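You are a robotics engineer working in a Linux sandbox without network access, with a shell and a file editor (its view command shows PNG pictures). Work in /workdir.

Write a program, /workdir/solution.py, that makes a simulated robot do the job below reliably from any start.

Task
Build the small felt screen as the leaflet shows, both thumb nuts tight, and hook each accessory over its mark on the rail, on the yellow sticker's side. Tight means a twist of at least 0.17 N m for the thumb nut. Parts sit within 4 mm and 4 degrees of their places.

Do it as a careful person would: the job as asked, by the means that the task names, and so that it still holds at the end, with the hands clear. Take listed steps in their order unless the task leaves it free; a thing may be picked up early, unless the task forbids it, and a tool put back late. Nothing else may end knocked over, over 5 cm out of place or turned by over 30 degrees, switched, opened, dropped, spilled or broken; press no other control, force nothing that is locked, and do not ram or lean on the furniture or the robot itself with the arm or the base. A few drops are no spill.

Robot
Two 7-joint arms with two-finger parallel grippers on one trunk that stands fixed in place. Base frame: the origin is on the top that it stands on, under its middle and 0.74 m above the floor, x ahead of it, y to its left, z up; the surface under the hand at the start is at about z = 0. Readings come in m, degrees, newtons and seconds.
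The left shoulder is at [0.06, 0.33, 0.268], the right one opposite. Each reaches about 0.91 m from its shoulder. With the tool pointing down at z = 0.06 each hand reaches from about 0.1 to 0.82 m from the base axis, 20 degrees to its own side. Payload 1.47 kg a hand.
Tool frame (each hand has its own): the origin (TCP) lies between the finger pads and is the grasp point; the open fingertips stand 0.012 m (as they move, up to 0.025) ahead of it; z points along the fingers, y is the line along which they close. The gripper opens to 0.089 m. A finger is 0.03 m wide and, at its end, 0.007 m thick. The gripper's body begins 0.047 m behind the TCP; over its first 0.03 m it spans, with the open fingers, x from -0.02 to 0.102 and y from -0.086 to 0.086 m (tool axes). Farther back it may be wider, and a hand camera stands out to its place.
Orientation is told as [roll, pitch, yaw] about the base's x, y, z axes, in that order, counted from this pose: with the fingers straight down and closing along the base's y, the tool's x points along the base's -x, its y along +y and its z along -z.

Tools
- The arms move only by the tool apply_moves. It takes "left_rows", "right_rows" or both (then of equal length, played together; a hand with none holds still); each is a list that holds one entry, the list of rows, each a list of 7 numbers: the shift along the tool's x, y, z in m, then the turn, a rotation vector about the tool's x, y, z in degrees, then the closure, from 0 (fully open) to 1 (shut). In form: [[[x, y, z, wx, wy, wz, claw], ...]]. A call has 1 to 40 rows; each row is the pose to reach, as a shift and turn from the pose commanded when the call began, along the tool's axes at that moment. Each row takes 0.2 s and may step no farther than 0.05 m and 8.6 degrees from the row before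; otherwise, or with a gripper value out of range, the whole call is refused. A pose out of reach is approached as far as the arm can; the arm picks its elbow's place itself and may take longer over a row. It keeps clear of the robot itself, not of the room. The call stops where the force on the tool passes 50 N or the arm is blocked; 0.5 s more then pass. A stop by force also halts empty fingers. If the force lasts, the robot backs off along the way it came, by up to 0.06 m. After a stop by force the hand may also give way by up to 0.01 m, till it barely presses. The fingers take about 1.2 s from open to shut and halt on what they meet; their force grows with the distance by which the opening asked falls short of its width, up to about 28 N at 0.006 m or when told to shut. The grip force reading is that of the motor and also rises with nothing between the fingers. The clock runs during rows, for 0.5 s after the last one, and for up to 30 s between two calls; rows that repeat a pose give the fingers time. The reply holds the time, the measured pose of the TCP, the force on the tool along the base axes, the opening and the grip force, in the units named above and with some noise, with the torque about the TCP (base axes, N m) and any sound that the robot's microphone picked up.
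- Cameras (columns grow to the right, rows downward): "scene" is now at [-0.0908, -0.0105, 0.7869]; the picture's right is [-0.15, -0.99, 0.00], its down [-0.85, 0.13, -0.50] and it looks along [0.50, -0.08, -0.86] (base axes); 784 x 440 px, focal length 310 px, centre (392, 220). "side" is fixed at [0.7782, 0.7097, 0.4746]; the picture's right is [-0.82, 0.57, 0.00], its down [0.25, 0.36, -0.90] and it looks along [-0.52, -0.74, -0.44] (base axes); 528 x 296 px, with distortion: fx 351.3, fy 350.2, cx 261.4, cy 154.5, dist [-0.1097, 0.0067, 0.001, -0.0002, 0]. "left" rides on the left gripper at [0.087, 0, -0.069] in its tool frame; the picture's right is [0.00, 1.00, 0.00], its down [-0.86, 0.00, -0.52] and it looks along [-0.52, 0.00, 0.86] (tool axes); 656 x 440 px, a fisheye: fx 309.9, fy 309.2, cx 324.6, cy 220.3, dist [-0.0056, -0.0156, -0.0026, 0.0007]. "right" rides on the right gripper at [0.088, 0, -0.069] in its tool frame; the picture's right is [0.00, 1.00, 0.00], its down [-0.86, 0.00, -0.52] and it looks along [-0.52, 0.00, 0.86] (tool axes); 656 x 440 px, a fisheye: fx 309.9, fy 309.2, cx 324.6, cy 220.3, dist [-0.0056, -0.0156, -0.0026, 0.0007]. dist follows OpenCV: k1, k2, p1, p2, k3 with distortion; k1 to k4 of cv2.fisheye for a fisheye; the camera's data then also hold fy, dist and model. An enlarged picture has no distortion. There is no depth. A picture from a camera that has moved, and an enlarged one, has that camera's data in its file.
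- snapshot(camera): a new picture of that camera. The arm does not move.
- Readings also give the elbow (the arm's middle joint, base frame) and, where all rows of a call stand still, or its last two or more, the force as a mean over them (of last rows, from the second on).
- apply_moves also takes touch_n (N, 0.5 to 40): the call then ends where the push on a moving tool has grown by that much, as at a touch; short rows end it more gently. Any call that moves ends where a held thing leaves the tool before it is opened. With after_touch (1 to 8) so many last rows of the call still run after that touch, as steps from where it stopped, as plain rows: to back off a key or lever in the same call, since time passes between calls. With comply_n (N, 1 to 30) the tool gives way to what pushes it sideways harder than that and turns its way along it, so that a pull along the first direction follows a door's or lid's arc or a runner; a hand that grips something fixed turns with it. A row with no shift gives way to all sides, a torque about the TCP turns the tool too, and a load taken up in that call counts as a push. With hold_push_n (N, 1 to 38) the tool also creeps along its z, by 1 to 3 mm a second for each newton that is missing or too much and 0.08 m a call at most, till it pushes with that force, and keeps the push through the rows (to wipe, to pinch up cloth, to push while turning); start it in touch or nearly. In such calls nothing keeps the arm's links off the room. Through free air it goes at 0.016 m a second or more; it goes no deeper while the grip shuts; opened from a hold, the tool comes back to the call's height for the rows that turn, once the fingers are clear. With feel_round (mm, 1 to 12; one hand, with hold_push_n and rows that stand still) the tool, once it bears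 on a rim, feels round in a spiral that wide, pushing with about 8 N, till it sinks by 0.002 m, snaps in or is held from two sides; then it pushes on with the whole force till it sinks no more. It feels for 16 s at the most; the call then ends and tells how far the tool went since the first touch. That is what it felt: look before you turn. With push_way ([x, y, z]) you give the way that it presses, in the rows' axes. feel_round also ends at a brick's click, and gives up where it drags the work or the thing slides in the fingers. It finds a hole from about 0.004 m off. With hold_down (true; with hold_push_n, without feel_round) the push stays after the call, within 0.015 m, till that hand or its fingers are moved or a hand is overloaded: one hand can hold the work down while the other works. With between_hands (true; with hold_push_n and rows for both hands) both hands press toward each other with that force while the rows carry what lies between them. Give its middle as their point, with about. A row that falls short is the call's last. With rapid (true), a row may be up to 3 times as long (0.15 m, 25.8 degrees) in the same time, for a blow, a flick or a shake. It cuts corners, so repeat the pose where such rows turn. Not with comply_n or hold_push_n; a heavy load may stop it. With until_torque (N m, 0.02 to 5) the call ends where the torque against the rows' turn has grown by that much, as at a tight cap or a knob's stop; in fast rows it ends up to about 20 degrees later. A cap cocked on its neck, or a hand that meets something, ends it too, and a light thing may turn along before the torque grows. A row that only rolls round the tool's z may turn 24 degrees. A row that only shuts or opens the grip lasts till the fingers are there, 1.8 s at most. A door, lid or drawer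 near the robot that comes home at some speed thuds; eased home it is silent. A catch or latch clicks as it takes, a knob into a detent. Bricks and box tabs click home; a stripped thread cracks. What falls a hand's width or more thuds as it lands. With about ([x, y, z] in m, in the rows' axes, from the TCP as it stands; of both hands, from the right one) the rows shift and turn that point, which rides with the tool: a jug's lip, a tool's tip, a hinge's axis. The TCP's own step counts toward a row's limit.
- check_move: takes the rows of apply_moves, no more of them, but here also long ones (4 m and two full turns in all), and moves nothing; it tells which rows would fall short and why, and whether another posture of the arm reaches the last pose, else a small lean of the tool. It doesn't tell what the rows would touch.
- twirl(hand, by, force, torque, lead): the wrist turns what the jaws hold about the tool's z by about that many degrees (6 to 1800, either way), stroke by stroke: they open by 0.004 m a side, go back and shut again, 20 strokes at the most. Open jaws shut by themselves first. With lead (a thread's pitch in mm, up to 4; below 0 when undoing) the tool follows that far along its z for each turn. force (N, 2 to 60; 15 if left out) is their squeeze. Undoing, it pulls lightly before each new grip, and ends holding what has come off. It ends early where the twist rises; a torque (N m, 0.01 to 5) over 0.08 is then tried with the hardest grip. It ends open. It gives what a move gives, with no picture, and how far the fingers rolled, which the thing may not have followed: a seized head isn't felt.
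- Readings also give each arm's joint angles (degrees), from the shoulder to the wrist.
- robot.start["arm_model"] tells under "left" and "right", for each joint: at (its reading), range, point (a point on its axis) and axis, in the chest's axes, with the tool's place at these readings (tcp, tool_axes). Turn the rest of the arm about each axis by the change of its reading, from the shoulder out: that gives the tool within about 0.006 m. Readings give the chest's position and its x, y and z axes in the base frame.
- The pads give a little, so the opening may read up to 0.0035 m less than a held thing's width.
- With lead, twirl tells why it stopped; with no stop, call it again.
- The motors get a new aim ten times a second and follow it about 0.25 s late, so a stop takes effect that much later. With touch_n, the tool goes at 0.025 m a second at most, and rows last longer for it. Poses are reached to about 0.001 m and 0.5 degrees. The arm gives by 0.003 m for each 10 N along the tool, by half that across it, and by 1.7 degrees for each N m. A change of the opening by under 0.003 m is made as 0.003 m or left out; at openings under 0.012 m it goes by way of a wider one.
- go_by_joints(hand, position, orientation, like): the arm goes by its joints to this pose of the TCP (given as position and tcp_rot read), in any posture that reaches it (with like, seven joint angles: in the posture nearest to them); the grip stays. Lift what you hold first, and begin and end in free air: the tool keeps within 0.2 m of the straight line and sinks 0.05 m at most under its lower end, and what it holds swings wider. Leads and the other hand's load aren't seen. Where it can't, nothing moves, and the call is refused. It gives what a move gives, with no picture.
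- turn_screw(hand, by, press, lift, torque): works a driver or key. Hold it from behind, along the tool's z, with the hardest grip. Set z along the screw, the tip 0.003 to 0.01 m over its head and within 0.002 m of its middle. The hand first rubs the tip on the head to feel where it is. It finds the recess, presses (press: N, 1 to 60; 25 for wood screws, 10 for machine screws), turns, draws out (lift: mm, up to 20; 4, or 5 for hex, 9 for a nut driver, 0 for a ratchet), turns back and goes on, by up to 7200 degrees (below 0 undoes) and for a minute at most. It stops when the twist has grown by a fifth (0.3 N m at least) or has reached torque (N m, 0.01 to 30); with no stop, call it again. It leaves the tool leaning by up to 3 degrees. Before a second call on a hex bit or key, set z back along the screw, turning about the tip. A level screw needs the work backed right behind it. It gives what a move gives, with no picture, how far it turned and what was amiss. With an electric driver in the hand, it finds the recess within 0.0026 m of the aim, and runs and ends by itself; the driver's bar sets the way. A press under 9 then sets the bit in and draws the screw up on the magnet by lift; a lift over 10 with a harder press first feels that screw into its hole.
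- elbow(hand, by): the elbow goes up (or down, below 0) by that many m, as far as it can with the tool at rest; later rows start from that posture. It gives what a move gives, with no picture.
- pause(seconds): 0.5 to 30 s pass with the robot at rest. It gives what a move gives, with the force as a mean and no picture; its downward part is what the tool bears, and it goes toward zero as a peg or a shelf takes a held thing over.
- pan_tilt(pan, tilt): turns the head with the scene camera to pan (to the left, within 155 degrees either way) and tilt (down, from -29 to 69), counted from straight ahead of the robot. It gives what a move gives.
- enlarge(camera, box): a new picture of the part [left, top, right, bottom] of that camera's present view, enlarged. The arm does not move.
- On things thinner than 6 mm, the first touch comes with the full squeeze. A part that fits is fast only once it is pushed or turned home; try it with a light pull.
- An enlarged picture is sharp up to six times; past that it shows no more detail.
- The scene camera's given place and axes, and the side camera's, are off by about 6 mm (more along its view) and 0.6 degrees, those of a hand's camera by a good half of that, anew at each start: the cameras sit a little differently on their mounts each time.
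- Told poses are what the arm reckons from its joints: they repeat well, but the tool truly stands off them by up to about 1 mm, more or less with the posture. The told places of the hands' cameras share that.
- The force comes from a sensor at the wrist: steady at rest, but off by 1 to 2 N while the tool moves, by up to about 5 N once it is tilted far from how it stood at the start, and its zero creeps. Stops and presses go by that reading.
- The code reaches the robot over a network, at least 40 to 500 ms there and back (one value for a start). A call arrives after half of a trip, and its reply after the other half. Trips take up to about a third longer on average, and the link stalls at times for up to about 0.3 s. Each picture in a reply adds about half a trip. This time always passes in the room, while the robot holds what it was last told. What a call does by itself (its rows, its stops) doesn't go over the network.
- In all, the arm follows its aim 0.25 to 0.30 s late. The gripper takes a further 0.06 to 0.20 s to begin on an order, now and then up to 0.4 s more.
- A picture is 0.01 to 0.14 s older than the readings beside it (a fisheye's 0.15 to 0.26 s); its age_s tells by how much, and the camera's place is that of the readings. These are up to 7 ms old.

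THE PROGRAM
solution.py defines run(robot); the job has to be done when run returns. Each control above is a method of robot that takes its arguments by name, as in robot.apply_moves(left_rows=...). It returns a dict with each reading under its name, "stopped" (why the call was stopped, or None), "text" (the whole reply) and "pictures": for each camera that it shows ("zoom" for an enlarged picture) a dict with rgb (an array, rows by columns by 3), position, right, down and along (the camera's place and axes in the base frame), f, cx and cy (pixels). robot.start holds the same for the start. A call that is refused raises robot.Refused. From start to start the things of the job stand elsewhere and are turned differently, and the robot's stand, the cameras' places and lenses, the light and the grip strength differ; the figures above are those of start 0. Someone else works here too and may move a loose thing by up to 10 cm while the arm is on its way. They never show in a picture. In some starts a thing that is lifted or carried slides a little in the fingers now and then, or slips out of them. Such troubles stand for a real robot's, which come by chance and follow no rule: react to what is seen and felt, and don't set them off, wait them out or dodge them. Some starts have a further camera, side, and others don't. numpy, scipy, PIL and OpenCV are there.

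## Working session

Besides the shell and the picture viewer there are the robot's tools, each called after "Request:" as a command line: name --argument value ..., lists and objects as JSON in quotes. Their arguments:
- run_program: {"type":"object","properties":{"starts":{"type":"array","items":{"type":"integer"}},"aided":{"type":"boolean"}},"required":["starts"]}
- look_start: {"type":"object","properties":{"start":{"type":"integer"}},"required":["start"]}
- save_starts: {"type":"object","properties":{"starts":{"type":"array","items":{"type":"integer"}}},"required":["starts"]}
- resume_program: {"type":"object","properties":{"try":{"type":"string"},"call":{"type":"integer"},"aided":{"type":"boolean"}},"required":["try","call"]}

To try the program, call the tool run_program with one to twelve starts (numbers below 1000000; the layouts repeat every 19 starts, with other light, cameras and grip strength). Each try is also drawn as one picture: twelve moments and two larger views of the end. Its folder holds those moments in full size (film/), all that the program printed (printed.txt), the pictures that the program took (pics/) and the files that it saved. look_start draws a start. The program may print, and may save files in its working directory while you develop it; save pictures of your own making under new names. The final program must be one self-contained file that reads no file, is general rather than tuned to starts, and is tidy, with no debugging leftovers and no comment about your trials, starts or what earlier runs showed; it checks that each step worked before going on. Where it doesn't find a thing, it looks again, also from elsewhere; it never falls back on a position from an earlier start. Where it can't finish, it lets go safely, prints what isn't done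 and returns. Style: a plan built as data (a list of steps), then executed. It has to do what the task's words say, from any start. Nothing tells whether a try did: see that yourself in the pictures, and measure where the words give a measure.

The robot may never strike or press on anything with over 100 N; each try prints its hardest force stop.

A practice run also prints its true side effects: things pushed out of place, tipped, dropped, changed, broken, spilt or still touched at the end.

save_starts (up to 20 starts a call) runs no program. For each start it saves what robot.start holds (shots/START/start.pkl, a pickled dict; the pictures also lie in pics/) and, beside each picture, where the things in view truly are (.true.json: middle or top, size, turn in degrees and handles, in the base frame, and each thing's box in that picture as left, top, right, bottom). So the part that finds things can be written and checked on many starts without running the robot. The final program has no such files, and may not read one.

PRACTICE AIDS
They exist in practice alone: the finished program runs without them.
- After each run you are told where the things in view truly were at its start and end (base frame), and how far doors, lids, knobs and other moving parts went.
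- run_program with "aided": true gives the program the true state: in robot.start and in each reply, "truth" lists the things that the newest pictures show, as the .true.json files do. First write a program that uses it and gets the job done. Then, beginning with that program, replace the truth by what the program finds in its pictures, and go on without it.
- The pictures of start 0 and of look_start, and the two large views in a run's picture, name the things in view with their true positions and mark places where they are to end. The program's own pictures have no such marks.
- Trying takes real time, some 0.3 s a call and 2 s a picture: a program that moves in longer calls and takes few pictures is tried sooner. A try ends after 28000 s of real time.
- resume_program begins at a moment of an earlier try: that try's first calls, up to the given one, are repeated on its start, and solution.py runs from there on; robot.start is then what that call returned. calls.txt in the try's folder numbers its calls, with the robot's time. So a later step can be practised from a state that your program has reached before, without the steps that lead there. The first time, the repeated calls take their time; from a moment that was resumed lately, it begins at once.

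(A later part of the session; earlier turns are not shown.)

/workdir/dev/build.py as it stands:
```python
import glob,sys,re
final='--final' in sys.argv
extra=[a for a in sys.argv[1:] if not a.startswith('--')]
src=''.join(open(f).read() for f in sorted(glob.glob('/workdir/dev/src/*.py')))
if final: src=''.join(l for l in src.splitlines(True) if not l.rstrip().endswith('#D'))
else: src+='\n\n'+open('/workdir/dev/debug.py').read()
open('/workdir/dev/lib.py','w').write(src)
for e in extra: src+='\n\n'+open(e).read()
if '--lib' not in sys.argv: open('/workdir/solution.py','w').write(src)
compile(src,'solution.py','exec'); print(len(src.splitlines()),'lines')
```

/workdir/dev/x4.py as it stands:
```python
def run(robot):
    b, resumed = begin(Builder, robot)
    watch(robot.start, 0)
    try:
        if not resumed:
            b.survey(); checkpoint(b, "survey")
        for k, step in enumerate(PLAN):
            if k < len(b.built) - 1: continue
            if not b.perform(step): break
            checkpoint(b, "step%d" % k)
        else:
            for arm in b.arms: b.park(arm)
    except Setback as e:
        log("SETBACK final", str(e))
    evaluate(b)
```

```bash
cd /workdir && cat dev/src/70_job.py dev/src/80_run.py
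```

```text
# ---------------------------------------------------------------- setting the parts into the screen

POST_TOP, STUD_TOP = 165 * MM, 188 * MM
ACROSS = [(0, 0), (0, 1), (0, -1), (0, 2), (0, -2)]
AROUND = [(0, 0), *((1.8 * np.cos(angle), 1.8 * np.sin(angle)) for angle in np.arange(6) * np.pi / 3)]
TIGHT = 0.25


def on_screen(x, z):
    """A pose in the plane of the screen, from mm along the foot and above the table."""
    return frame(x * MM, 12.5 * MM, z * MM)


class Fitter(Handler):
    """The ways in which parts go in. Each takes the arm that holds the part over its place, that
    place in the foot's axes and the kind of part that it goes onto. built maps the parts that
    are in to their places."""

    def __init__(self, robot):
        super().__init__(robot)
        self.built = self.group_of(self.things["foot"])

    @property
    def foot(self):
        return self.things["foot"].pose

    def locate_screen(self, pictures, pivot):
        """Brings the screen's pose up to date."""
        shape = self.group_shape(self.built)
        pose = fit(pictures, shape, level(self.foot), (2, 2, 0.6, 0.08, 0.08, 0.2), 3 * MM, level(self.foot) @ pivot)
        rating = rate(pictures, shape, pose)
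        log("screen", rating, show(inverse(self.foot @ pivot) @ pose @ pivot), "z", (pose @ pivot - pivot)[2, 3] * 1e3)  #D
        dump("screen", pictures[0], (shape, pose))  #D
        if rating < 0.4:
            rating, pose = max((rating, pose), self.best_match(pictures, shape, level(self.foot), 25 * MM, 6),
                               key=lambda match: match[0])
        if rating < 0.2:
            self.things["foot"].lost = True
            raise Mishap("the screen is not where it was")
        self.set_group(self.built, pose)

    def measure(self, arm, onto, mouths):
        """Looks at the load and at the mouths (poses in the foot's axes) that it has to enter.

        Gives the foot's pose as told by the parts round the mouths, which have a little play.
        """
        pivot = frame(*np.mean([mouth[:3, 3] for mouth in mouths], axis=0))
        pictures = [arm.photograph(self.covers, (self.foot @ mouth)[:3, 3], 45 * MM) for mouth in mouths]
        pictures.append(arm.photograph(self.covers))
        self.check_hold(arm, pictures)
        self.locate_screen(pictures, pivot)
        parts = {name: place for name, place in self.built.items() if onto in name
                 and (onto != "post" or any(abs(place[0, 3] - mouth[0, 3]) < 0.02 for mouth in mouths))}
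        pose = fit(pictures, self.group_shape(parts), self.foot, (0.8, 0.8, 0.3, 0.3, 0.15, 0.2), 2 * MM, self.foot @ pivot)
        log("site", show(inverse(self.foot @ pivot) @ pose @ pivot))  #D
        dump("site", pictures[0], (self.group_shape(parts), pose))  #D
        return frame(*(pose @ pivot)[:3, 3], heading(pose)) @ inverse(pivot)

    def line_up(self, arm, place, onto, mouth, heights):
        """Comes down over the place by stages, measuring at each; gives what measure gives."""
        site = self.foot
        for height in heights:
            arm.steer(raised(site @ place, height) @ inverse(arm.hold), arm.hold[:3, 3], 4 * MM, touch_n=5)
            site = self.measure(arm, onto, [frame(*place[:2, 3], mouth)])
        return site

    def press_home(self, arm, goal, force=4, slack=2.5 * MM):
        """Lowers the load till it bears, and tells whether it then is as low as the goal."""
        def left_over():
            return (arm.pose @ arm.hold - goal)[2, 3]

        arm.move(raised(arm.aim, -left_over() - 4 * MM), 1 * MM, rest=0, touch_n=force)
        log("home", show(inverse(goal) @ arm.pose @ arm.hold), arm.force, bool(arm.reply["stopped"]))  #D
        if slack < left_over() < slack + 9 * MM:
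            self.check_hold(arm, [arm.photograph(self.covers)])
        return left_over() < slack

    def feel_in(self, arm, goal, slack=2.5 * MM):
        """Lowers the load into its opening, feeling round where it bears on the rim."""
        for width in (2, 3, 4, None):
            if self.press_home(arm, goal, 4 if width == 2 else 7, slack):
                return
            if width:
                arm.play(np.zeros((3, 6)), hold_push_n=8, feel_round=width)
                log("felt", arm.reply.get("the %s tool went since the first touch" % arm.side))  #D
        raise Setback(f"the {arm.load.name} does not go in")

    def peck(self, arm, pose, point, offsets):
        """Lowers the load's point into an opening whose mouth it touches at the pose, trying
        one offset (mm, in the foot's axes) after the other. Gives the shift that let it in."""
        point = carry(arm.hold, point)
        for offset in offsets:
            shift = self.foot[:3, :2] @ offset * MM
            arm.steer(raised(shifted(pose, shift), 2.5 * MM) @ inverse(arm.hold), point, rest=3, touch_n=3)
            free, above = arm.force[2], arm.aim
            for step in range(1, 7):
                arm.move(raised(above, -1.1 * MM * step), rest=3)
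                if arm.force[2] - free > 0.6:
                    break
            log("peck", offset, "at", (carry(arm.pose, point) - carry(pose @ inverse(arm.hold), point)) @ self.foot[:3, :3] * 1e3, arm.force[2] - free, arm.reply[arm.side + "_torque"])  #D
            if arm.force[2] - free <= 0.6:
                return shift
            arm.reach(above, 2 * MM)
        raise Setback(f"the {arm.load.name} does not go in")

    def look_past(self, arm, place, mouth):
        """Holds a long part beside the posts, so that it doesn't hide them, and measures there."""
        ahead = np.sign((place @ inverse(arm.hold))[0, 0])
        for along, across in itertools.product((0.08, 0.03, -0.02), np.array([0.05, -0.05]) * np.sign(self.foot[0, 1])):
            hand = self.foot @ frame(ahead * along, across, STUD_TOP + 25 * MM) @ level(place) @ inverse(arm.hold)
            if any(gap > 8 * MM for _, gap, _ in self.routes(arm, hand)):
                self.travel(arm, hand)
                return self.measure(arm, "post", [on_screen(side * 150, mouth / MM) for side in (ahead, -ahead)])
        raise Setback(f"the {arm.side} hand's camera cannot see the posts")

    def level_on(self, arm, perch):
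        """Presses a long part lightly onto the posts, which levels it and tells how high it hangs."""
        arm.reach(raised(perch, 38 * MM) @ inverse(arm.hold), 8 * MM)
        arm.move(raised(perch, 16 * MM) @ inverse(arm.hold), 3 * MM, touch_n=4)
        touched = arm.move(raised(perch, -5 * MM) @ inverse(arm.hold), 1 * MM, rest=0, touch_n=5)
        held = arm.pose @ arm.hold
        log("NOTE " * int(abs(held[2, 3] - perch[2, 3]) > 2 * MM) + "perch", show(inverse(perch) @ held), arm.force, bool(touched))  #D
        if not touched:
            raise Setback(f"the {arm.load.name} does not bear on the posts")
        arm.hold = inverse(arm.pose) @ level(held, perch[2, 3])
        arm.rise(9 * MM, 3 * MM)

    def lower_by_ends(self, arm, place, mouth, perch, half, inset, offsets):
        """Brings a long part down between or onto the posts, slanted so that one end goes in
        before the other. Shifted by perch, it would bear on both. Gives its pose when it is home."""
        site = self.look_past(arm, place, mouth)
        entry = site @ level(place, mouth)
        self.level_on(arm, entry @ perch)
        near = np.sign(inverse(arm.hold)[0, 0])
        end = np.array([near * half, 0, 0])
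        slant = frame(*end) @ frame(pitch=near * 1.8) @ frame(*-end)
        self.peck(arm, entry @ frame(-near * inset) @ slant, end, offsets)
        second = entry @ frame(0.6 * near * inset) @ slant
        shift = self.peck(arm, raised(second, entry[2, 3] - carry(second, -end)[2]), -end, offsets)
        arm.reach(raised(shifted(entry, shift / 2), -9 * MM) @ inverse(arm.hold), 1 * MM, touch_n=5)
        return site @ place

    def plant(self, arm, place, onto):
        """Sets a post into its socket."""
        goal = self.line_up(arm, place, onto, 32 * MM, (50 * MM, 33 * MM)) @ place
        arm.steer(raised(goal, 24.5 * MM) @ inverse(arm.hold), arm.hold[:3, 3], touch_n=4)
        self.feel_in(arm, goal)

    def slide_in(self, arm, place, _):
        """Slides a panel down the posts' grooves."""
        goal = self.lower_by_ends(arm, place, POST_TOP, frame(y=7 * MM), 0.142, 2 * MM, ACROSS)
        arm.move(raised(goal, 8 * MM) @ inverse(arm.hold), 3 * MM, touch_n=6)
        if not self.press_home(arm, goal):
            raise Setback(f"the {arm.load.name} sticks")

    def lay_on(self, arm, place, _):
        """Lays the rail over the posts' studs."""
        goal = self.lower_by_ends(arm, place, STUD_TOP, frame(10 * MM), 0.15, 0, AROUND)
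        if not self.press_home(arm, goal, slack=4 * MM):
            raise Setback("the rail sticks")

    def screw_on(self, arm, place, onto):
        """Sets a thumb nut on its stud, runs it down and tightens it."""
        goal = self.line_up(arm, place, onto, STUD_TOP, (32 * MM, 17 * MM)) @ place
        arm.steer(raised(goal, 11.5 * MM) @ inverse(arm.hold), arm.hold[:3, 3], touch_n=3)
        self.feel_in(arm, goal, 7 * MM)
        nut, arm.load = arm.load, None
        nut.pose, rolled = goal, 0.0
        for _ in range(5):
            stopped = arm.call("twirl", hand=arm.side, by=1800, torque=TIGHT, lead=1.0)
            rolled += arm.reply.get("fingers rolled", 0.0)
            arm.closure = 1 - (25 + 12) * MM / FULL_OPENING
            log("twirl", rolled, stopped, show(inverse(goal) @ arm.pose @ FINGERS_DOWN), arm.width)  #D
            if "torque" in (stopped or "") and rolled > 1000:
                return
            if "torque" in (stopped or ""):
                arm.call("twirl", hand=arm.side, by=-1800, lead=-1.0)
                break
            arm.move(frame(*goal[:2, 3], arm.pose[2, 3], heading(arm.pose @ FINGERS_DOWN)) @ FINGERS_DOWN, 1 * MM)
        raise self.lose(nut, "does not run down the thread")

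    def hook_on(self, arm, place, onto):
        """Hangs an accessory on the rail: its back goes against the rail, then its hook down over it."""
        clear = STUD_TOP + 12 * MM - place[2, 3]
        site = self.line_up(arm, place @ frame(y=-8 * MM), onto, 179 * MM, (clear, 40 * MM))
        goal = site @ place
        arm.reach(raised(goal @ frame(y=-4 * MM), 21 * MM) @ inverse(arm.hold), 3 * MM, touch_n=4)
        for push in (1.3 * MM, 2.6 * MM, 0):
            arm.move(raised(goal @ frame(y=push), 19 * MM) @ inverse(arm.hold), 1 * MM, rest=2)
            log("against", arm.force)  #D
            if self.press_home(arm, goal, slack=4 * MM):
                return
            arm.rise(5 * MM, 2 * MM)
        raise Setback(f"the {arm.load.name} does not go over the rail")


# ---------------------------------------------------------------- the job

@dataclass
class Step:
    """A kind of part, the way it goes in, its place on the foot, and the kind of part it goes onto."""
    part: str
    method: object
    place: np.ndarray
    onto: str

    def __str__(self):
        return f"{self.part} at {self.place[0, 3] / MM:+.0f} mm along the foot"


PLAN = [
    Step("post", Fitter.plant, on_screen(-150, 10), "foot"),
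    Step("post", Fitter.plant, on_screen(150, 10), "foot"),
    Step("grey panel", Fitter.slide_in, on_screen(0, 32), "post"),
    Step("blue panel", Fitter.slide_in, on_screen(0, 98), "post"),
    Step("rail", Fitter.lay_on, on_screen(0, 165), "post"),
    Step("nut", Fitter.screw_on, on_screen(-150, 179), "post"),
    Step("nut", Fitter.screw_on, on_screen(150, 179), "post"),
    Step("card pocket", Fitter.hook_on, on_screen(-32, 114), "rail"),
    Step("pen cup", Fitter.hook_on, on_screen(-96, 89), "rail"),
    Step("headset hook", Fitter.hook_on, on_screen(96, 109), "rail"),
    Step("clip dish", Fitter.hook_on, on_screen(32, 129), "rail"),
]
ATTEMPTS = 7


class Builder(Fitter):
    """Carries out steps, and sets things right after a setback."""

    def parts_for(self, step):
        return [thing for thing in self.things.values()
                if thing.name.endswith(step.part) and thing.name not in self.built]

    def goals(self, step, thing):
        return [self.foot @ step.place @ frame(yaw=turn) for turn in thing.turns]

    def finished_screen(self):
        return [(thing.shape, self.foot @ step.place) for step in PLAN for thing in self.parts_for(step)[:1]]

    def find_lost(self, step):
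        """Looks for what is lost, and gives the parts that would do for the step."""
        for group in list(self.groups):
            thing = self.things[leader(group)]
            if thing.lost and not any(arm.load is thing for arm in self.arms):
                self.locate(group, thing.rests if len(group) == 1 else [frame()])
        things = [thing for thing in self.parts_for(step) if thing.pose is not None]
        if self.foot is None or not things:
            raise Mishap(f"the {'screen' if self.foot is None else step.part} is not to be seen")
        return things

    def put_aside(self, arm):
        """Sets the load on a free spot of the table, as nearly upright as the grip allows."""
        obstacles = self.obstacles()
        for rest in arm.load.rests:
            if tilt(rest @ inverse(arm.hold)) > 110:
                for spot in self.free_spots(arm.load, rest, arm.pose[:3, 3], self.finished_screen())[:400]:
                    if self.effort(arm, spot @ inverse(arm.hold), arm.width + 13 * MM, obstacles) < 3:
                        return self.set_down(arm, spot)
        raise Setback(f"there is no room to put the {arm.load.name} down")

    def is_handy(self, step, thing, spot, grips):
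        """Whether it is easy to fit the thing from the spot or, if it lies there, to take it by one of the grips."""
        if tilt(spot) < 1:
            return self.choose(thing, spot, self.goals(step, thing), True).cost < 4
        obstacles = self.obstacles([thing])
        return any(self.effort(arm, spot @ grip.pose, grip.opening, obstacles) < 2 for grip in grips for arm in self.arms)

    def detour(self, step, thing):
        """The easiest way to move the thing to a handy spot, and as nearly upright as one move allows."""
        middle = (thing.pose + self.foot @ step.place)[:3, 3] / 2
        for rest in thing.rests:
            if tilt(rest) < tilt(thing.pose) + 20 and thing.usable_grips([thing.pose, rest]):
                onward = [grip for better in thing.rests if tilt(better) < tilt(rest) - 30
                          for _, grip in thing.usable_grips([rest, better])[:4]]
                spots = (spot for spot in self.free_spots(thing, rest, middle, self.finished_screen())[:180:3]
                         if self.is_handy(step, thing, spot, onward))
                choice = self.choose(thing, thing.pose, list(itertools.islice(spots, 12)), False)
                if choice.arm:
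                    return choice
        return Choice()

    def easiest(self, step, things):
        """The easiest next move for one of the things: to its place, or first to a better spot."""
        direct = cheapest(self.choose(thing, thing.pose, self.goals(step, thing), True) for thing in things)
        detour = cheapest(self.detour(step, thing) for thing in things if direct.cost > 6)
        return cheapest([direct, replace(detour, cost=detour.cost + 4)])

    def clearings(self, step, things):
        """Ways to move a later step's part off one of the things, each with the cost of what follows."""
        for later in PLAN:
            for other in self.parts_for(later):
                if later.part != step.part and other.pose is not None and any(
                        lengths((other.pose - thing.pose)[:2, 3]) < 0.16 for thing in things):
                    pose, other.pose = other.pose, None
                    rest = self.easiest(step, things).cost
                    other.pose = pose
                    move = self.detour(later, other) if rest < np.inf else Choice()
                    yield replace(move, cost=move.cost + rest + 1)

    def fetch(self, step):
        """Takes the step's part, and gives the arm that holds it. A part that can't be fitted with
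        any grip that reaches it is first freed, set down elsewhere or turned upright."""
        for _ in range(6):
            things = self.find_lost(step)
            choice = self.easiest(step, things)
            if choice.cost > 11:
                choice = cheapest([choice, *self.clearings(step, things)])
            if choice.arm:
                self.take(choice)
                if choice.fitting:
                    return choice.arm
                self.set_down(choice.arm, choice.goal)
            else:
                lift = cheapest(self.choose(thing, thing.pose, [raised(thing.pose, 0.1)], False)
                                for thing in things if tilt(thing.pose) > 45)
                if not lift.arm:
                    break
                self.take(lift)
                self.put_aside(self.hand_over(lift.arm))
        raise Setback(f"the {step.part} is out of reach")

    def confirm(self, arm, thing, step):
        """Checks by picture that the part sits at its place, in doubt also from another side,
        and counts it as built if so. Only what hangs on the rail is free to sit a little off."""
        self.regroup(thing, self.built, step.place)
        thing.pose, yaw, pictures = self.foot @ step.place, heading(arm.pose @ FINGERS_DOWN), []
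        for turn in (0, 90):
            pictures += self.close_views(arm, thing, yaw + turn)
            self.locate_screen(pictures, step.place)
            place = self.foot @ step.place
            pivot = place @ frame(*thing.sights.mean(0))
            pose = fit(pictures, thing.shape, place, (2, 2, 0.5, 3, 0.3, 1), 4 * MM, pivot)
            offset = lengths(carry(pose - place, thing.sights)[:, :2]).max()
            log("CONFIRM", thing.name, likeness(pictures, thing.shape, pose), offset * 1e3, show(inverse(pivot) @ pose @ inverse(place) @ pivot))  #D
            for picture in pictures: dump("confirm", picture, (thing.shape, pose))  #D
            if likeness(pictures, thing.shape, pose) > 0.35 and (step.onto != "rail" or offset < 2.5 * MM):
                return
        raise self.lose(thing, "does not sit at its place")

    def attempt(self, step, tries):
        arm = next((arm for arm in self.arms if arm.load), None)
        if arm and (tries % 2 == 0 or self.things["foot"].lost or tilt(inverse(arm.hold)) < 149):
            self.put_aside(arm)
            arm = None
        arm = arm or self.fetch(step)
        thing, obstacles = arm.load, self.obstacles()
        rise = self.free_height(carry(self.foot @ step.place, thing.shape.skin), obstacles)
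        goal = min(self.goals(step, thing), key=lambda goal: self.effort(
            arm, goal @ inverse(arm.hold), arm.width + 13 * MM, obstacles, rise + 20 * MM))
        self.travel(arm, raised(goal @ inverse(arm.hold), rise))
        thing.pose = goal
        step.method(self, arm, inverse(self.foot) @ goal, step.onto)
        self.release(arm)
        self.confirm(arm, thing, step)

    def back_off(self):
        """Lifts a hand that is low clear, with its load if it has one."""
        for arm in self.arms:
            if arm.pose[2, 3] < 0.3 or (arm.closure == 1 and not arm.load):
                (self.withdraw if arm.load else self.release)(arm)

    def perform(self, step):
        """Tries a step till it works, and tells whether it did."""
        for tries in range(ATTEMPTS):
            try:
                if tries:
                    self.back_off()
                self.attempt(step, tries)
                return True
            except Setback as setback:
                print(f"{step}: {setback}")
                log("SETBACK", str(step), str(setback))  #D
                if self.last_try and not isinstance(setback, Mishap):
                    thing, arm, hand = self.last_try
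                    self.failures[thing, arm].append(hand)
        return False

    def finish(self):
        """Frees both hands and takes them out of the way."""
        for arm in self.arms:
            for action in (self.free_hand, self.park):
                try:
                    action(arm)
                except Setback as setback:
                    print(setback)

    def free_hand(self, arm):
        if arm.load:
            self.withdraw(arm)
            self.put_aside(arm)
        elif arm.pose[2, 3] < 0.3:
            self.release(arm)


def run(robot):
    builder, to_do = Builder(robot), list(PLAN)
    try:
        builder.survey()
        while to_do and builder.perform(to_do[0]):
            to_do.pop(0)
    except Setback as setback:
        print(setback)
    builder.finish()
    for step in to_do:
        print(f"not done: {step}")
```

```bash
cd /workdir && cat dev/debug.py
```

```text
DEBUG = {"n": 0, "robot": None, "pics": True}
def overlay(picture, items, gamma=0.7):
    im = (255 * np.clip(picture.rgb / picture.white.mean() * 0.7, 0, 1) ** gamma).astype(np.uint8)[:, :, ::-1].copy()
    for k, (shape, pose) in enumerate(items):
        pts, off, lev, dis, _ = picture.match_edges(shape, pose, 1.2 * MM)
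        slack = max(0.5 * MM, 0.8 * picture.pixel_size(pose[:3, 3]))
        for u, o, d in zip(picture.project(pts), off, dis):
            cv2.circle(im, (int(u[0] * 16), int(u[1] * 16)), 14, (0, 200, 0) if abs(o) < slack and d > .25 else (0, 0, 255), -1, cv2.LINE_AA, 4)
    return im
def dump(tag, picture, *items):
    DEBUG["n"] += 1
    if DEBUG["pics"]:
        cv2.imwrite("dbg_%03d_%s.jpg" % (DEBUG["n"], tag.replace(" ", "_")), overlay(picture, items), [1, 88])
def show(pose):
    e = Rotation.from_matrix(pose[:3, :3]).as_euler("xyz", degrees=True)
    return "(%.1f %.1f %.1f | %.2f %.2f %.2f)" % (*(pose[:3, 3] * 1e3), *e)
def log(*a, level=1):
    a = [float(x) if isinstance(x, np.floating) else x for x in a]
    if level <= DEBUG.get("level", 2):
        print(*[(np.round(x, 4 if np.ndim(x) == 0 and abs(x) < .1 else 2).tolist() if isinstance(x, (np.ndarray, float, np.floating, tuple)) else x) for x in a], file=open('log.txt', 'a'))


class Counting:
    """dev: counts calls so that a checkpoint knows its call number"""
    def __init__(self, robot, n=0):
        self._r, self.n = robot, n
        self.start, self.Refused = robot.start, robot.Refused
    def __getattr__(self, name):
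        f = getattr(self._r, name)
        def call(**k):
            self.n += 1
            r = f(**k)
            watch(r, self.n)
            return r
        return call
def checkpoint(b, tag):
    import pickle
    state = dict(n=b.robot.n, things={k: t.pose for k, t in b.things.items()},
                 arms=[dict(mount=a.mount, aim=a.aim, closure=a.closure, hold=a.hold, load=a.load and a.load.name, reply={k: v for k, v in a.reply.items() if k not in ("pictures",)}) for a in b.arms],
                 start=DEBUG["start"], groups=b.groups, lost={k: t.lost for k, t in b.things.items()})
    pickle.dump(state, open("ck_%s.pkl" % tag.replace(" ", "_"), "wb")); log("CHECKPOINT", tag, "call", b.robot.n)
def begin(cls, robot):
    """dev: a fresh worker, or one restored from /workdir/dev/resume.txt"""
    import pickle, os
    path = open("/workdir/dev/resume.txt").read().strip() if os.path.exists("/workdir/dev/resume.txt") else ""
    r = Counting(robot)
    if not path:
        DEBUG["start"] = robot.start
        return cls(r), False
    st = pickle.load(open("/workdir/" + path, "rb"))
    r.start = DEBUG["start"] = st["start"]; r.n = st["n"]
    b = cls(r)
    for k, p in st["things"].items(): b.things[k].pose = p
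    for a, d in zip(b.arms, st["arms"]):
        a.read(d["reply"]); a.mount, a.aim, a.closure, a.hold = d["mount"], d["aim"], d["closure"], d["hold"]
        a.load = d["load"] and b.things[d["load"]]
    b.groups = st["groups"]; b.built = b.group_of(b.things["foot"])
    for k, v in st["lost"].items(): b.things[k].lost = v
    return b, True


def watch(r, n):
    """dev: logs every change of a true pose that comes with a picture"""
    if not r.get("pictures"): return
    seen = DEBUG.setdefault("seen", {})
    DEBUG["last"] = r.get("truth") or []
    for t in r.get("truth") or []:
        if t["name"] == "leaflet" and DEBUG["n"]: continue
        old = seen.setdefault(t["name"], [])
        now = np.r_[np.array(t["centre"]) * 1e3, t["yaw"], t["tilt"]]
        if not any(np.abs(now - o)[:3].max() < 1.5 and abs(wrap(now[3] - o[3])) < 1.5 + 999 * ("nut" in t["name"]) and abs(now[4] - o[4]) < 1.5 for o in old):
            log("  TRUE" if len(old) < 1 + ("post" in t["name"][-4:] or "nut" in t["name"]) else " TRUE", t["name"], now.astype(int), "call", n)
            old.append(now)


def evaluate(b):
    r = b.robot
    if not DEBUG["start"].get("truth"): return
    found = []
    for camera in ("scene", "left", "right"):
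        if camera == "scene": r.pan_tilt(pan=0, tilt=58)
        for t in r.snapshot(camera=camera).get("truth") or []:
            if not any(t["name"] == o["name"] and t["centre"] == o["centre"] for o in found): found.append(t)
    foot = next(t for t in found if t["name"] == "screen foot")
    base = frame(*foot["centre"][:2], 0, foot["yaw"])
    if b.foot is not None and abs(wrap(heading(b.foot) - foot["yaw"])) < 1: base = frame(*foot["centre"][:2], 0, heading(b.foot))
    want = {"grooved post": (150, 12.5, 99), "grey felt panel": (0, 12.5, 65), "blue felt panel": (0, 12.5, 131), "top rail": (0, 12.5, 172), "thumb nut": (150, 12.5, 190),
            "pen cup": (-96, -8, 135.5), "card pocket": (-32, -3, 148), "clip dish": (32, -11, 155.5), "headset hook": (96, -11.5, 145.5)}
    out, count = [], 0
    for t in found:
        if t["name"] in want:
            c = carry(inverse(base), t["centre"]) * 1e3
            w = np.array(want[t["name"]], float)
            if w[0] == 150: w[0] *= np.sign(c[0])
            yaw = wrap(t["yaw"] - foot["yaw"])
            yaw = 0 if "nut" in t["name"] else yaw if w[1] < 0 else wrap(2 * yaw) / 2
            d = c - w
            good = np.linalg.norm(d) < 4 and abs(yaw) < 4 and t["tilt"] <= 4
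            count += good
            out.append("%s%s %.0f,%.0f,%.0f y%.0f t%.0f" % ("" if good else "BAD ", t["name"].split()[-1 if "panel" not in t["name"] else 0], *d, yaw, t["tilt"]))
    log("EVAL", "%d/11" % count, "; ".join(out))


def off_truth(thing, pose):
    """dev: truth minus estimate of the thing's middle, in its own axes"""
    corners = thing.shape.corners()
    middle = carry(pose, (corners.min(0) + corners.max(0)) / 2)
    word = thing.name.split()[0 if "panel" in thing.name else -1]
    near = sorted((t for t in DEBUG.get("last", []) if word in t["name"] and "holder" not in t["name"]), key=lambda t: lengths(t["centre"] - middle))
    if not near: return ""
    d = (near[0]["centre"] - middle) @ pose[:3, :3] * 1e3
    return "%strue-est %.1f %.1f %.1f tilt %d/%.1f" % ("OFF " * int(np.abs(d).max() > 2.5), *d, near[0]["tilt"], np.degrees(np.arccos(min(1, pose[2, 2]))))


def stash(tag, picture, **more):
    """dev: keeps a picture with its calibrated camera for offline work"""
    import pickle
    data = dict(rgb=picture.rgb.astype(np.uint8), f=picture.focal[0], fy=picture.focal[1], cx=picture.centre[0] + .5, cy=picture.centre[1] + .5)
    if picture.fisheye is not None: data.update(model="fisheye", dist=picture.fisheye)
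    hand = picture.covers()[0]
    pickle.dump(dict(tag=tag, data=data, eye=picture.eye, hand=hand[1], truth=DEBUG.get("last"), **more), open("stash.pkl", "ab"))
```

```bash
cd /workdir && python3 dev/build.py --final && grep -n "log(\|DEBUG\|dump(" solution.py | head; cat dev/m3.py; cat dev/sum.py
```

```text
2045 lines
635:    count = max(2, int(np.log(reach / (0.5 * MM)) / np.log(1.6)) + 1)
"""mock drop test: m3.py first count [steps]"""
from mock import *
def prebuild(b,k):
    for step in PLAN[:k]:
        th=b.parts_for(step)[0]; b.regroup(th,b.built,step.place); th.pose=b.foot@step.place
def drop(seed,steps=range(11)):
    rng=np.random.default_rng(seed); n=seed%19; LOG.clear(); t=time.process_time()
    b=layout(n); k=int(rng.choice(steps)); prebuild(b,k); step=PLAN[k]; th=b.parts_for(step)[0]
    for a in b.arms: b.park(a)
    b.regroup(th,{},frame()); ob=b.obstacles([th]); home=th.pose[:2,3]
    while True:
        s=rng.uniform(); xy=home*(1-s)+s*(b.foot@step.place)[:2,3]+rng.normal(0,.05,2)
        ri=rng.integers(len(th.rests)); rest=th.rests[ri]
        pose=frame(*xy,0,rng.uniform(0,360))@shifted(rest,carry(rest,th.shape.middle)*(-1,-1,0))
        pts=carry(pose,th.shape.skin)
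        if ob.distance(pts)>.002 and pts[:,0].min()>0 and min(lengths(pts[:,:2]-c).min() for c in ((.06,.33),(.06,-.33),(0,0)))>.07: break
    th.pose=pose; gap=ob.distance(pts)
    globals()['B']=b,th,step,pose
    ok=b.perform(step)
    takes=[l.split() for l in LOG if l.startswith('TAKE')]
    open('/tmp/drop_%d.txt'%seed,'w').write('\n'.join(LOG))
    why=[l.split('foot ')[-1][:50] for l in LOG if l.startswith('SETBACK')]
    return ok,'%d L%d %s rest%d t%d at %s gap %d %s %2.0fs takes %d meet %d %s'%(seed,n,step.part,ri,tilt(pose),(xy*1e3).astype(int),gap*1e3,'ok' if ok else 'FAIL',time.process_time()-t,len(takes),sum(l.startswith('meeting') for l in LOG),why[:2])
def job(a): return drop(*a)
if __name__=='__main__':
    from multiprocessing import Pool
    os.chdir('/tmp'); a,c=int(sys.argv[1]),int(sys.argv[2]); steps=[int(x) for x in sys.argv[3:]] or range(11); good=0
    for ok,o in Pool(2).imap(job,[(s,steps) for s in range(a,a+c)]):
        good+=ok
        if not ok or "['" in o: print(o,flush=True)
    print(good,'of',c)
import sys,glob,re
for d in sorted(glob.glob('/workdir/runs/%s_*'%sys.argv[1]),key=lambda d:int(d.split('start')[-1])):
    L=open(d+'/log.txt').read().splitlines()
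    print('==',d.split('/')[-1], [l for l in L if l.startswith('CHECKPOINT')][-1:] )
    takes=[l.split() for l in L if l.startswith('TAKE')]
    print('  takes',' '.join('%s%s:%s'%(t[2][:2],t[3][0],t[4][:3]) if t[1]!='rail' else 'ra%s:%s'%(t[2][0],t[3][:3]) for t in takes))
    c=[re.match(r'CONFIRM (.*?) ([0-9.]+) ([0-9.]+)',l).groups() for l in L if l.startswith('CONFIRM')]
    if c: print('  confirm',' '.join('%.2f/%.1f'%(float(x[1]),float(x[2])) for x in c))
    n=0
    for l in L:
        if (re.match('SETBACK|SLIPPED|felt|NOTE',l) or ('OFF true' in l and 'INSPECT1' not in l)) and n<8: print('  ',re.sub(r' at \S+ mm along the foot',':',l)[:150]); n+=1
        if l.startswith('EVAL'): print('  ',l if len(sys.argv)>2 else l[:11]+(' '.join(x for x in l[11:].split(';') if 'BAD' in x) if int(l[5:].split('/')[0])>6 else ''))
```

Request:
run_program --starts '[3,1]'

```text
start 3: the program ran to its end; ended at 1766 s after 852 calls; force stops 0; side effects: none; picture: runs/033_start3/film.png
truly, at the start (base frame, m): screen foot middle [0.28, -0.033, 0.016], turned -94.0 degrees; grooved post middle [0.359, -0.45, 0.101], turned -59.0 degrees; grooved post middle [0.419, -0.415, 0.101], turned -59.0 degrees; grey felt panel middle [0.305, -0.294, 0.045], turned -1.0 degrees; blue felt panel middle [0.306, -0.246, 0.045], turned -1.0 degrees; top rail middle [0.433, -0.036, 0.007], turned -91.0 degrees; pen cup middle [0.4, 0.192, 0.047], turned -36.0 degrees; card pocket middle [0.532, 0.366, 0.034], turned -173.0 degrees; clip dish middle [0.4, 0.388, 0.027], turned 157.0 degrees; headset hook middle [0.505, 0.02, 0.037], turned 11.0 degrees; thumb nut middle [0.145, 0.288, 0.011], turned 39.0 degrees; thumb nut middle [0.136, 0.096, 0.011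], turned -179.0 degrees; panel holder middle [0.305, -0.27, 0.014], turned -91.0 degrees; post holder middle [0.389, -0.433, 0.014], turned -59.0 degrees; leaflet middle [0.644, -0.006, 0.133], turned -88.0 degrees
truly, at the end (base frame, m): screen foot middle [0.28, -0.033, 0.016], turned -94.0 degrees; grooved post middle [0.282, -0.183, 0.099], turned 85.0 degrees; grooved post middle [0.304, 0.115, 0.099], turned 85.0 degrees; grey felt panel middle [0.292, -0.034, 0.065], turned -94.0 degrees; blue felt panel middle [0.293, -0.034, 0.131], turned -94.0 degrees; top rail middle [0.293, -0.034, 0.172], turned -94.0 degrees; pen cup middle [0.281, 0.063, 0.135], turned -94.0 degrees; card pocket middle [0.281, 0.0, 0.148], turned -94.0 degrees; clip dish middle [0.268, -0.065, 0.155], turned -94.0 degrees; headset hook middle [0.264, -0.127, 0.145], turned -94.0 degrees; thumb nut middle [0.282, -0.183, 0.19], turned 169.0 degrees; thumb nut middle [0.304, 0.115, 0.19], turned 61.0 degrees

start 1: the program ran to its end; ended at 1895 s after 941 calls; force stops 0; side effects: none; picture: runs/033_start1/film.png
truly, at the start (base frame, m): screen foot middle [0.329, -0.377, 0.016], turned -91.0 degrees; grooved post middle [0.637, -0.652, 0.101], turned -23.0 degrees; grooved post middle [0.664, -0.587, 0.101], turned -23.0 degrees; grey felt panel middle [0.683, -0.437, 0.045], turned 57.0 degrees; blue felt panel middle [0.643, -0.411, 0.045], turned 57.0 degrees; top rail middle [0.507, -0.243, 0.007], turned -46.0 degrees; pen cup middle [0.275, 0.089, 0.047], turned 64.0 degrees; card pocket middle [0.446, -0.083, 0.034], turned 155.0 degrees; clip dish middle [0.157, -0.135, 0.027], turned 177.0 degrees; headset hook middle [0.287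, -0.07, 0.037], turned -116.0 degrees; thumb nut middle [0.344, 0.025, 0.011], turned 49.0 degrees; thumb nut middle [0.167, 0.017, 0.011], turned 33.0 degrees; leaflet middle [0.624, -0.038, 0.133], turned -47.0 degrees; panel holder middle [0.663, -0.424, 0.014], turned -33.0 degrees; post holder middle [0.65, -0.62, 0.014], turned -23.0 degrees
truly, at the end (base frame, m): screen foot middle [0.329, -0.377, 0.016], turned -91.0 degrees; grooved post middle [0.34, -0.528, 0.099], turned -91.0 degrees; grooved post middle [0.343, -0.228, 0.099], turned -91.0 degrees; grey felt panel middle [0.341, -0.377, 0.065], turned -91.0 degrees; blue felt panel middle [0.341, -0.377, 0.131], turned -91.0 degrees; top rail middle [0.342, -0.377, 0.172], turned 89.0 degrees; pen cup middle [0.275, 0.089, 0.047], turned 64.0 degrees; card pocket middle [0.47, -0.331, 0.034], turned 0.0 degrees; clip dish middle [0.157, -0.135, 0.027], turned 177.0 degrees; headset hook middle [0.287, -0.07, 0.037], turned -116.0 degrees; thumb nut middle [0.34, -0.528, 0.19], turned -5.0 degrees; thumb nut middle [0.343, -0.228, 0.19], turned -22.0 degrees
card pocket at -32 mm along the foot: the card pocket does not go over the rail
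card pocket at -32 mm along the foot: the card pocket does not go over the rail
card pocket at -32 mm along the foot: the card pocket does not go over the rail
card pocket at -32 mm along the foot: the card pocket does not go over the rail
card pocket at -32 mm along the foot: the card pocket does not go over the rail
card pocket at -32 mm along the foot: the card pocket does not go over the rail
card pocket at -32 mm along the foot: the card pocket does not go over the rail
not done: card pocket at -32 mm along the foot
not done: pen cup at -96 mm along the foot
not done: headset hook at +96 mm along the foot
not done: clip dish at +32 mm along the foot
```

```bash
cd /workdir && ls runs/033_start1 runs/033_start1/pics | head -30; grep -n "" runs/033_start1/calls.txt | sed -n '535,640p' | cut -c1-170
```

```text
runs/033_start1:
calls.txt
film
film.png
pics
printed.txt
solution.py

runs/033_start1/pics:
000_left.json
000_left.png
000_right.json
000_right.png
000_scene.json
000_scene.png
000_side.json
000_side.png
013_right.json
013_right.png
018_right.json
018_right.png
022_right.json
022_right.png
034_left.json
034_left.png
039_left.json
039_left.png
044_left.json
044_left.png
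048_zoom.json
535:535 834.2 s go_by_joints
536:536 835.7 s go_by_joints
537:537 836.8 s apply_moves
538:538 836.9 s enlarge
539:539 839.2 s go_by_joints
540:540 840.3 s apply_moves
541:541 840.4 s enlarge
542:542 843.6 s apply_moves
543:543 845.5 s apply_moves
544:544 847.7 s apply_moves
545:545 849.3 s go_by_joints
546:546 850.7 s go_by_joints
547:547 852.1 s go_by_joints
548:548 853.2 s apply_moves
549:549 854.2 s apply_moves
550:550 854.3 s enlarge
551:551 854.5 s snapshot
552:552 856.7 s apply_moves
553:553 857.7 s apply_moves
554:554 857.8 s enlarge
555:555 858.0 s snapshot
556:556 860.0 s apply_moves
557:557 862.3 s apply_moves
558:558 862.4 s snapshot
559:559 880.0 s apply_moves
560:560 881.8 s apply_moves
561:561 946.4 s twirl
562:562 947.6 s apply_moves
563:563 1009.7 s twirl
564:564 1011.0 s apply_moves
565:565 1047.0 s twirl
566:566 1049.4 s apply_moves
567:567 1050.8 s go_by_joints
568:568 1051.9 s apply_moves
569:569 1052.0 s enlarge
570:570 1053.6 s apply_moves
571:571 1055.7 s go_by_joints
572:572 1056.9 s go_by_joints
573:573 1058.8 s apply_moves
574:574 1058.8 s enlarge
575:575 1060.3 s go_by_joints
576:576 1061.3 s go_by_joints
577:577 1062.6 s go_by_joints
578:578 1063.7 s apply_moves
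579:579 1063.8 s enlarge
580:580 1067.0 s apply_moves
581:581 1068.8 s apply_moves
582:582 1071.1 s apply_moves
583:583 1072.3 s go_by_joints
584:584 1074.5 s go_by_joints
585:585 1075.9 s go_by_joints
586:586 1078.2 s go_by_joints
587:587 1080.0 s apply_moves
588:588 1081.1 s apply_moves
589:589 1082.2 s apply_moves
590:590 1082.3 s enlarge
591:591 1082.4 s snapshot
592:592 1084.5 s apply_moves
593:593 1085.5 s apply_moves
594:594 1085.6 s enlarge
595:595 1085.8 s snapshot
596:596 1087.7 s apply_moves
597:597 1088.7 s apply_moves
598:598 1089.8 s apply_moves
599:599 1091.8 s apply_moves
600:600 1091.9 s snapshot
601:601 1109.3 s apply_moves
602:602 1110.9 s apply_moves
603:603 1111.0 s snapshot
604:604 1128.5 s apply_moves
605:605 1130.3 s apply_moves
606:606 1130.4 s snapshot
607:607 1147.8 s apply_moves
608:608 1149.9 s apply_moves
609:609 1215.7 s twirl
610:610 1217.5 s apply_moves
611:611 1281.6 s twirl
612:612 1283.3 s apply_moves
613:613 1318.2 s twirl
614:614 1320.7 s apply_moves
615:615 1322.2 s go_by_joints
616:616 1323.2 s apply_moves
617:617 1323.4 s enlarge
618:618 1324.9 s apply_moves
619:619 1327.4 s go_by_joints
620:620 1329.8 s go_by_joints
621:621 1330.9 s go_by_joints
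622:622 1332.0 s apply_moves
623:623 1332.1 s enlarge
624:624 1333.6 s go_by_joints
625:625 1334.7 s apply_moves
626:626 1334.8 s enlarge
627:627 1338.3 s apply_moves
628:628 1339.9 s apply_moves
629:629 1342.0 s apply_moves
630:630 1343.3 s go_by_joints
631:631 1346.2 s go_by_joints
632:632 1349.2 s go_by_joints
633:633 1350.3 s apply_moves
634:634 1351.8 s apply_moves
635:635 1352.8 s apply_moves
636:636 1353.9 s apply_moves
637:637 1354.0 s enlarge
638:638 1354.2 s snapshot
639:639 1357.9 s apply_moves
640:640 1358.9 s apply_moves
```

View /workdir/runs/033_start1/film.png

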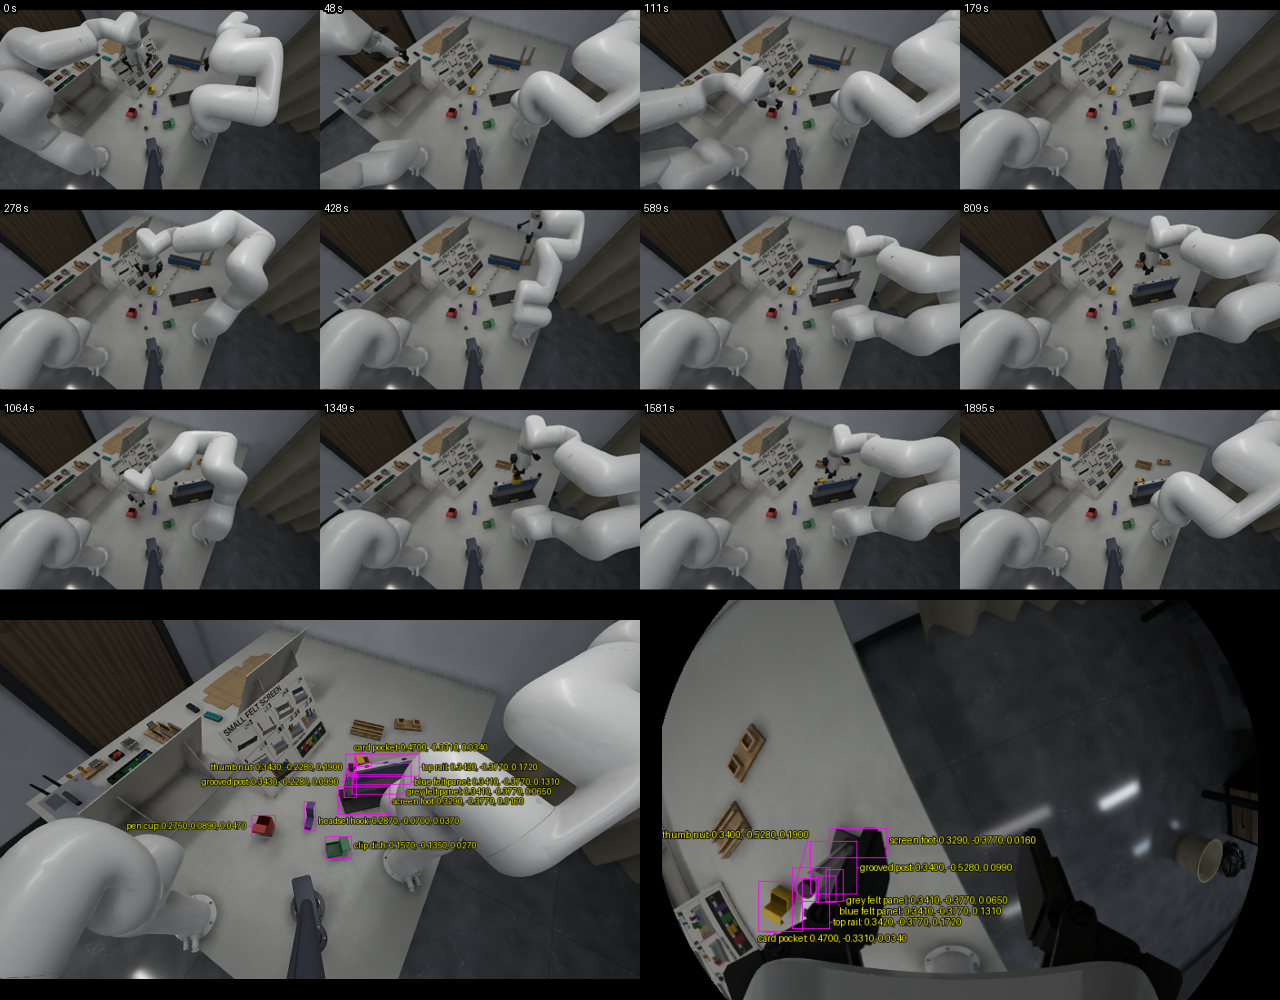

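```bash
cd /workdir && python3 dev/build.py dev/x4.py && cat dev/lg.sh
```

```text
2220 lines
#!/bin/bash
# usage: lg.sh run [from-pattern]
f=$(ls -d /workdir/runs/$1* | head -1)/log.txt
grep -vE "^  |^travel " $f | sed -E 's/stopped in row ([0-9]+) \((left|right) hand\): /STOP\1 /; s/the force on the tool changed by as much as was asked.*/touch/; s/; the commanded pose is now the measured one//; s/, /,/g' | sed -n "/${2:-.}/,\$p" | cut -c1-${3:-220}
```

Request:
run_program --starts '[1]' --aided true

```text
start 1: the program ran to its end; ended at 1532 s after 825 calls; force stops 0; side effects: none; picture: runs/034_start1/film.png
truly, at the start (base frame, m): screen foot middle [0.329, -0.377, 0.016], turned -91.0 degrees; grooved post middle [0.637, -0.652, 0.101], turned -23.0 degrees; grooved post middle [0.664, -0.587, 0.101], turned -23.0 degrees; grey felt panel middle [0.683, -0.437, 0.045], turned 57.0 degrees; blue felt panel middle [0.643, -0.411, 0.045], turned 57.0 degrees; top rail middle [0.507, -0.243, 0.007], turned -46.0 degrees; pen cup middle [0.275, 0.089, 0.047], turned 64.0 degrees; card pocket middle [0.446, -0.083, 0.034], turned 155.0 degrees; clip dish middle [0.157, -0.135, 0.027], turned 177.0 degrees; headset hook middle [0.287, -0.07, 0.037], turned -116.0 degrees; thumb nut middle [0.344, 0.025, 0.011], turned 49.0 degrees; thumb nut middle [0.167, 0.017, 0.011], turned 33.0 degrees; leaflet middle [0.624, -0.038, 0.133], turned -47.0 degrees; panel holder middle [0.663, -0.424, 0.014], turned -33.0 degrees; post holder middle [0.65, -0.62, 0.014], turned -23.0 degrees
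truly, at the end (base frame, m): screen foot middle [0.329, -0.377, 0.016], turned -91.0 degrees; grooved post middle [0.341, -0.527, 0.099], turned -91.0 degrees; grooved post middle [0.344, -0.228, 0.099], turned -91.0 degrees; grey felt panel middle [0.342, -0.377, 0.065], turned 89.0 degrees; blue felt panel middle [0.342, -0.377, 0.131], turned -91.0 degrees; top rail middle [0.344, -0.378, 0.172], turned 90.0 degrees; pen cup middle [0.326, -0.282, 0.135], turned -90.0 degrees; card pocket middle [0.33, -0.347, 0.148], turned -90.0 degrees; clip dish middle [0.321, -0.408, 0.155], turned -90.0 degrees; headset hook middle [0.32, -0.472, 0.145], turned -90.0 degrees; thumb nut middle [0.342, -0.527, 0.19], turned 179.0 degrees; thumb nut middle [0.345, -0.228, 0.19], turned 158.0 degrees
```

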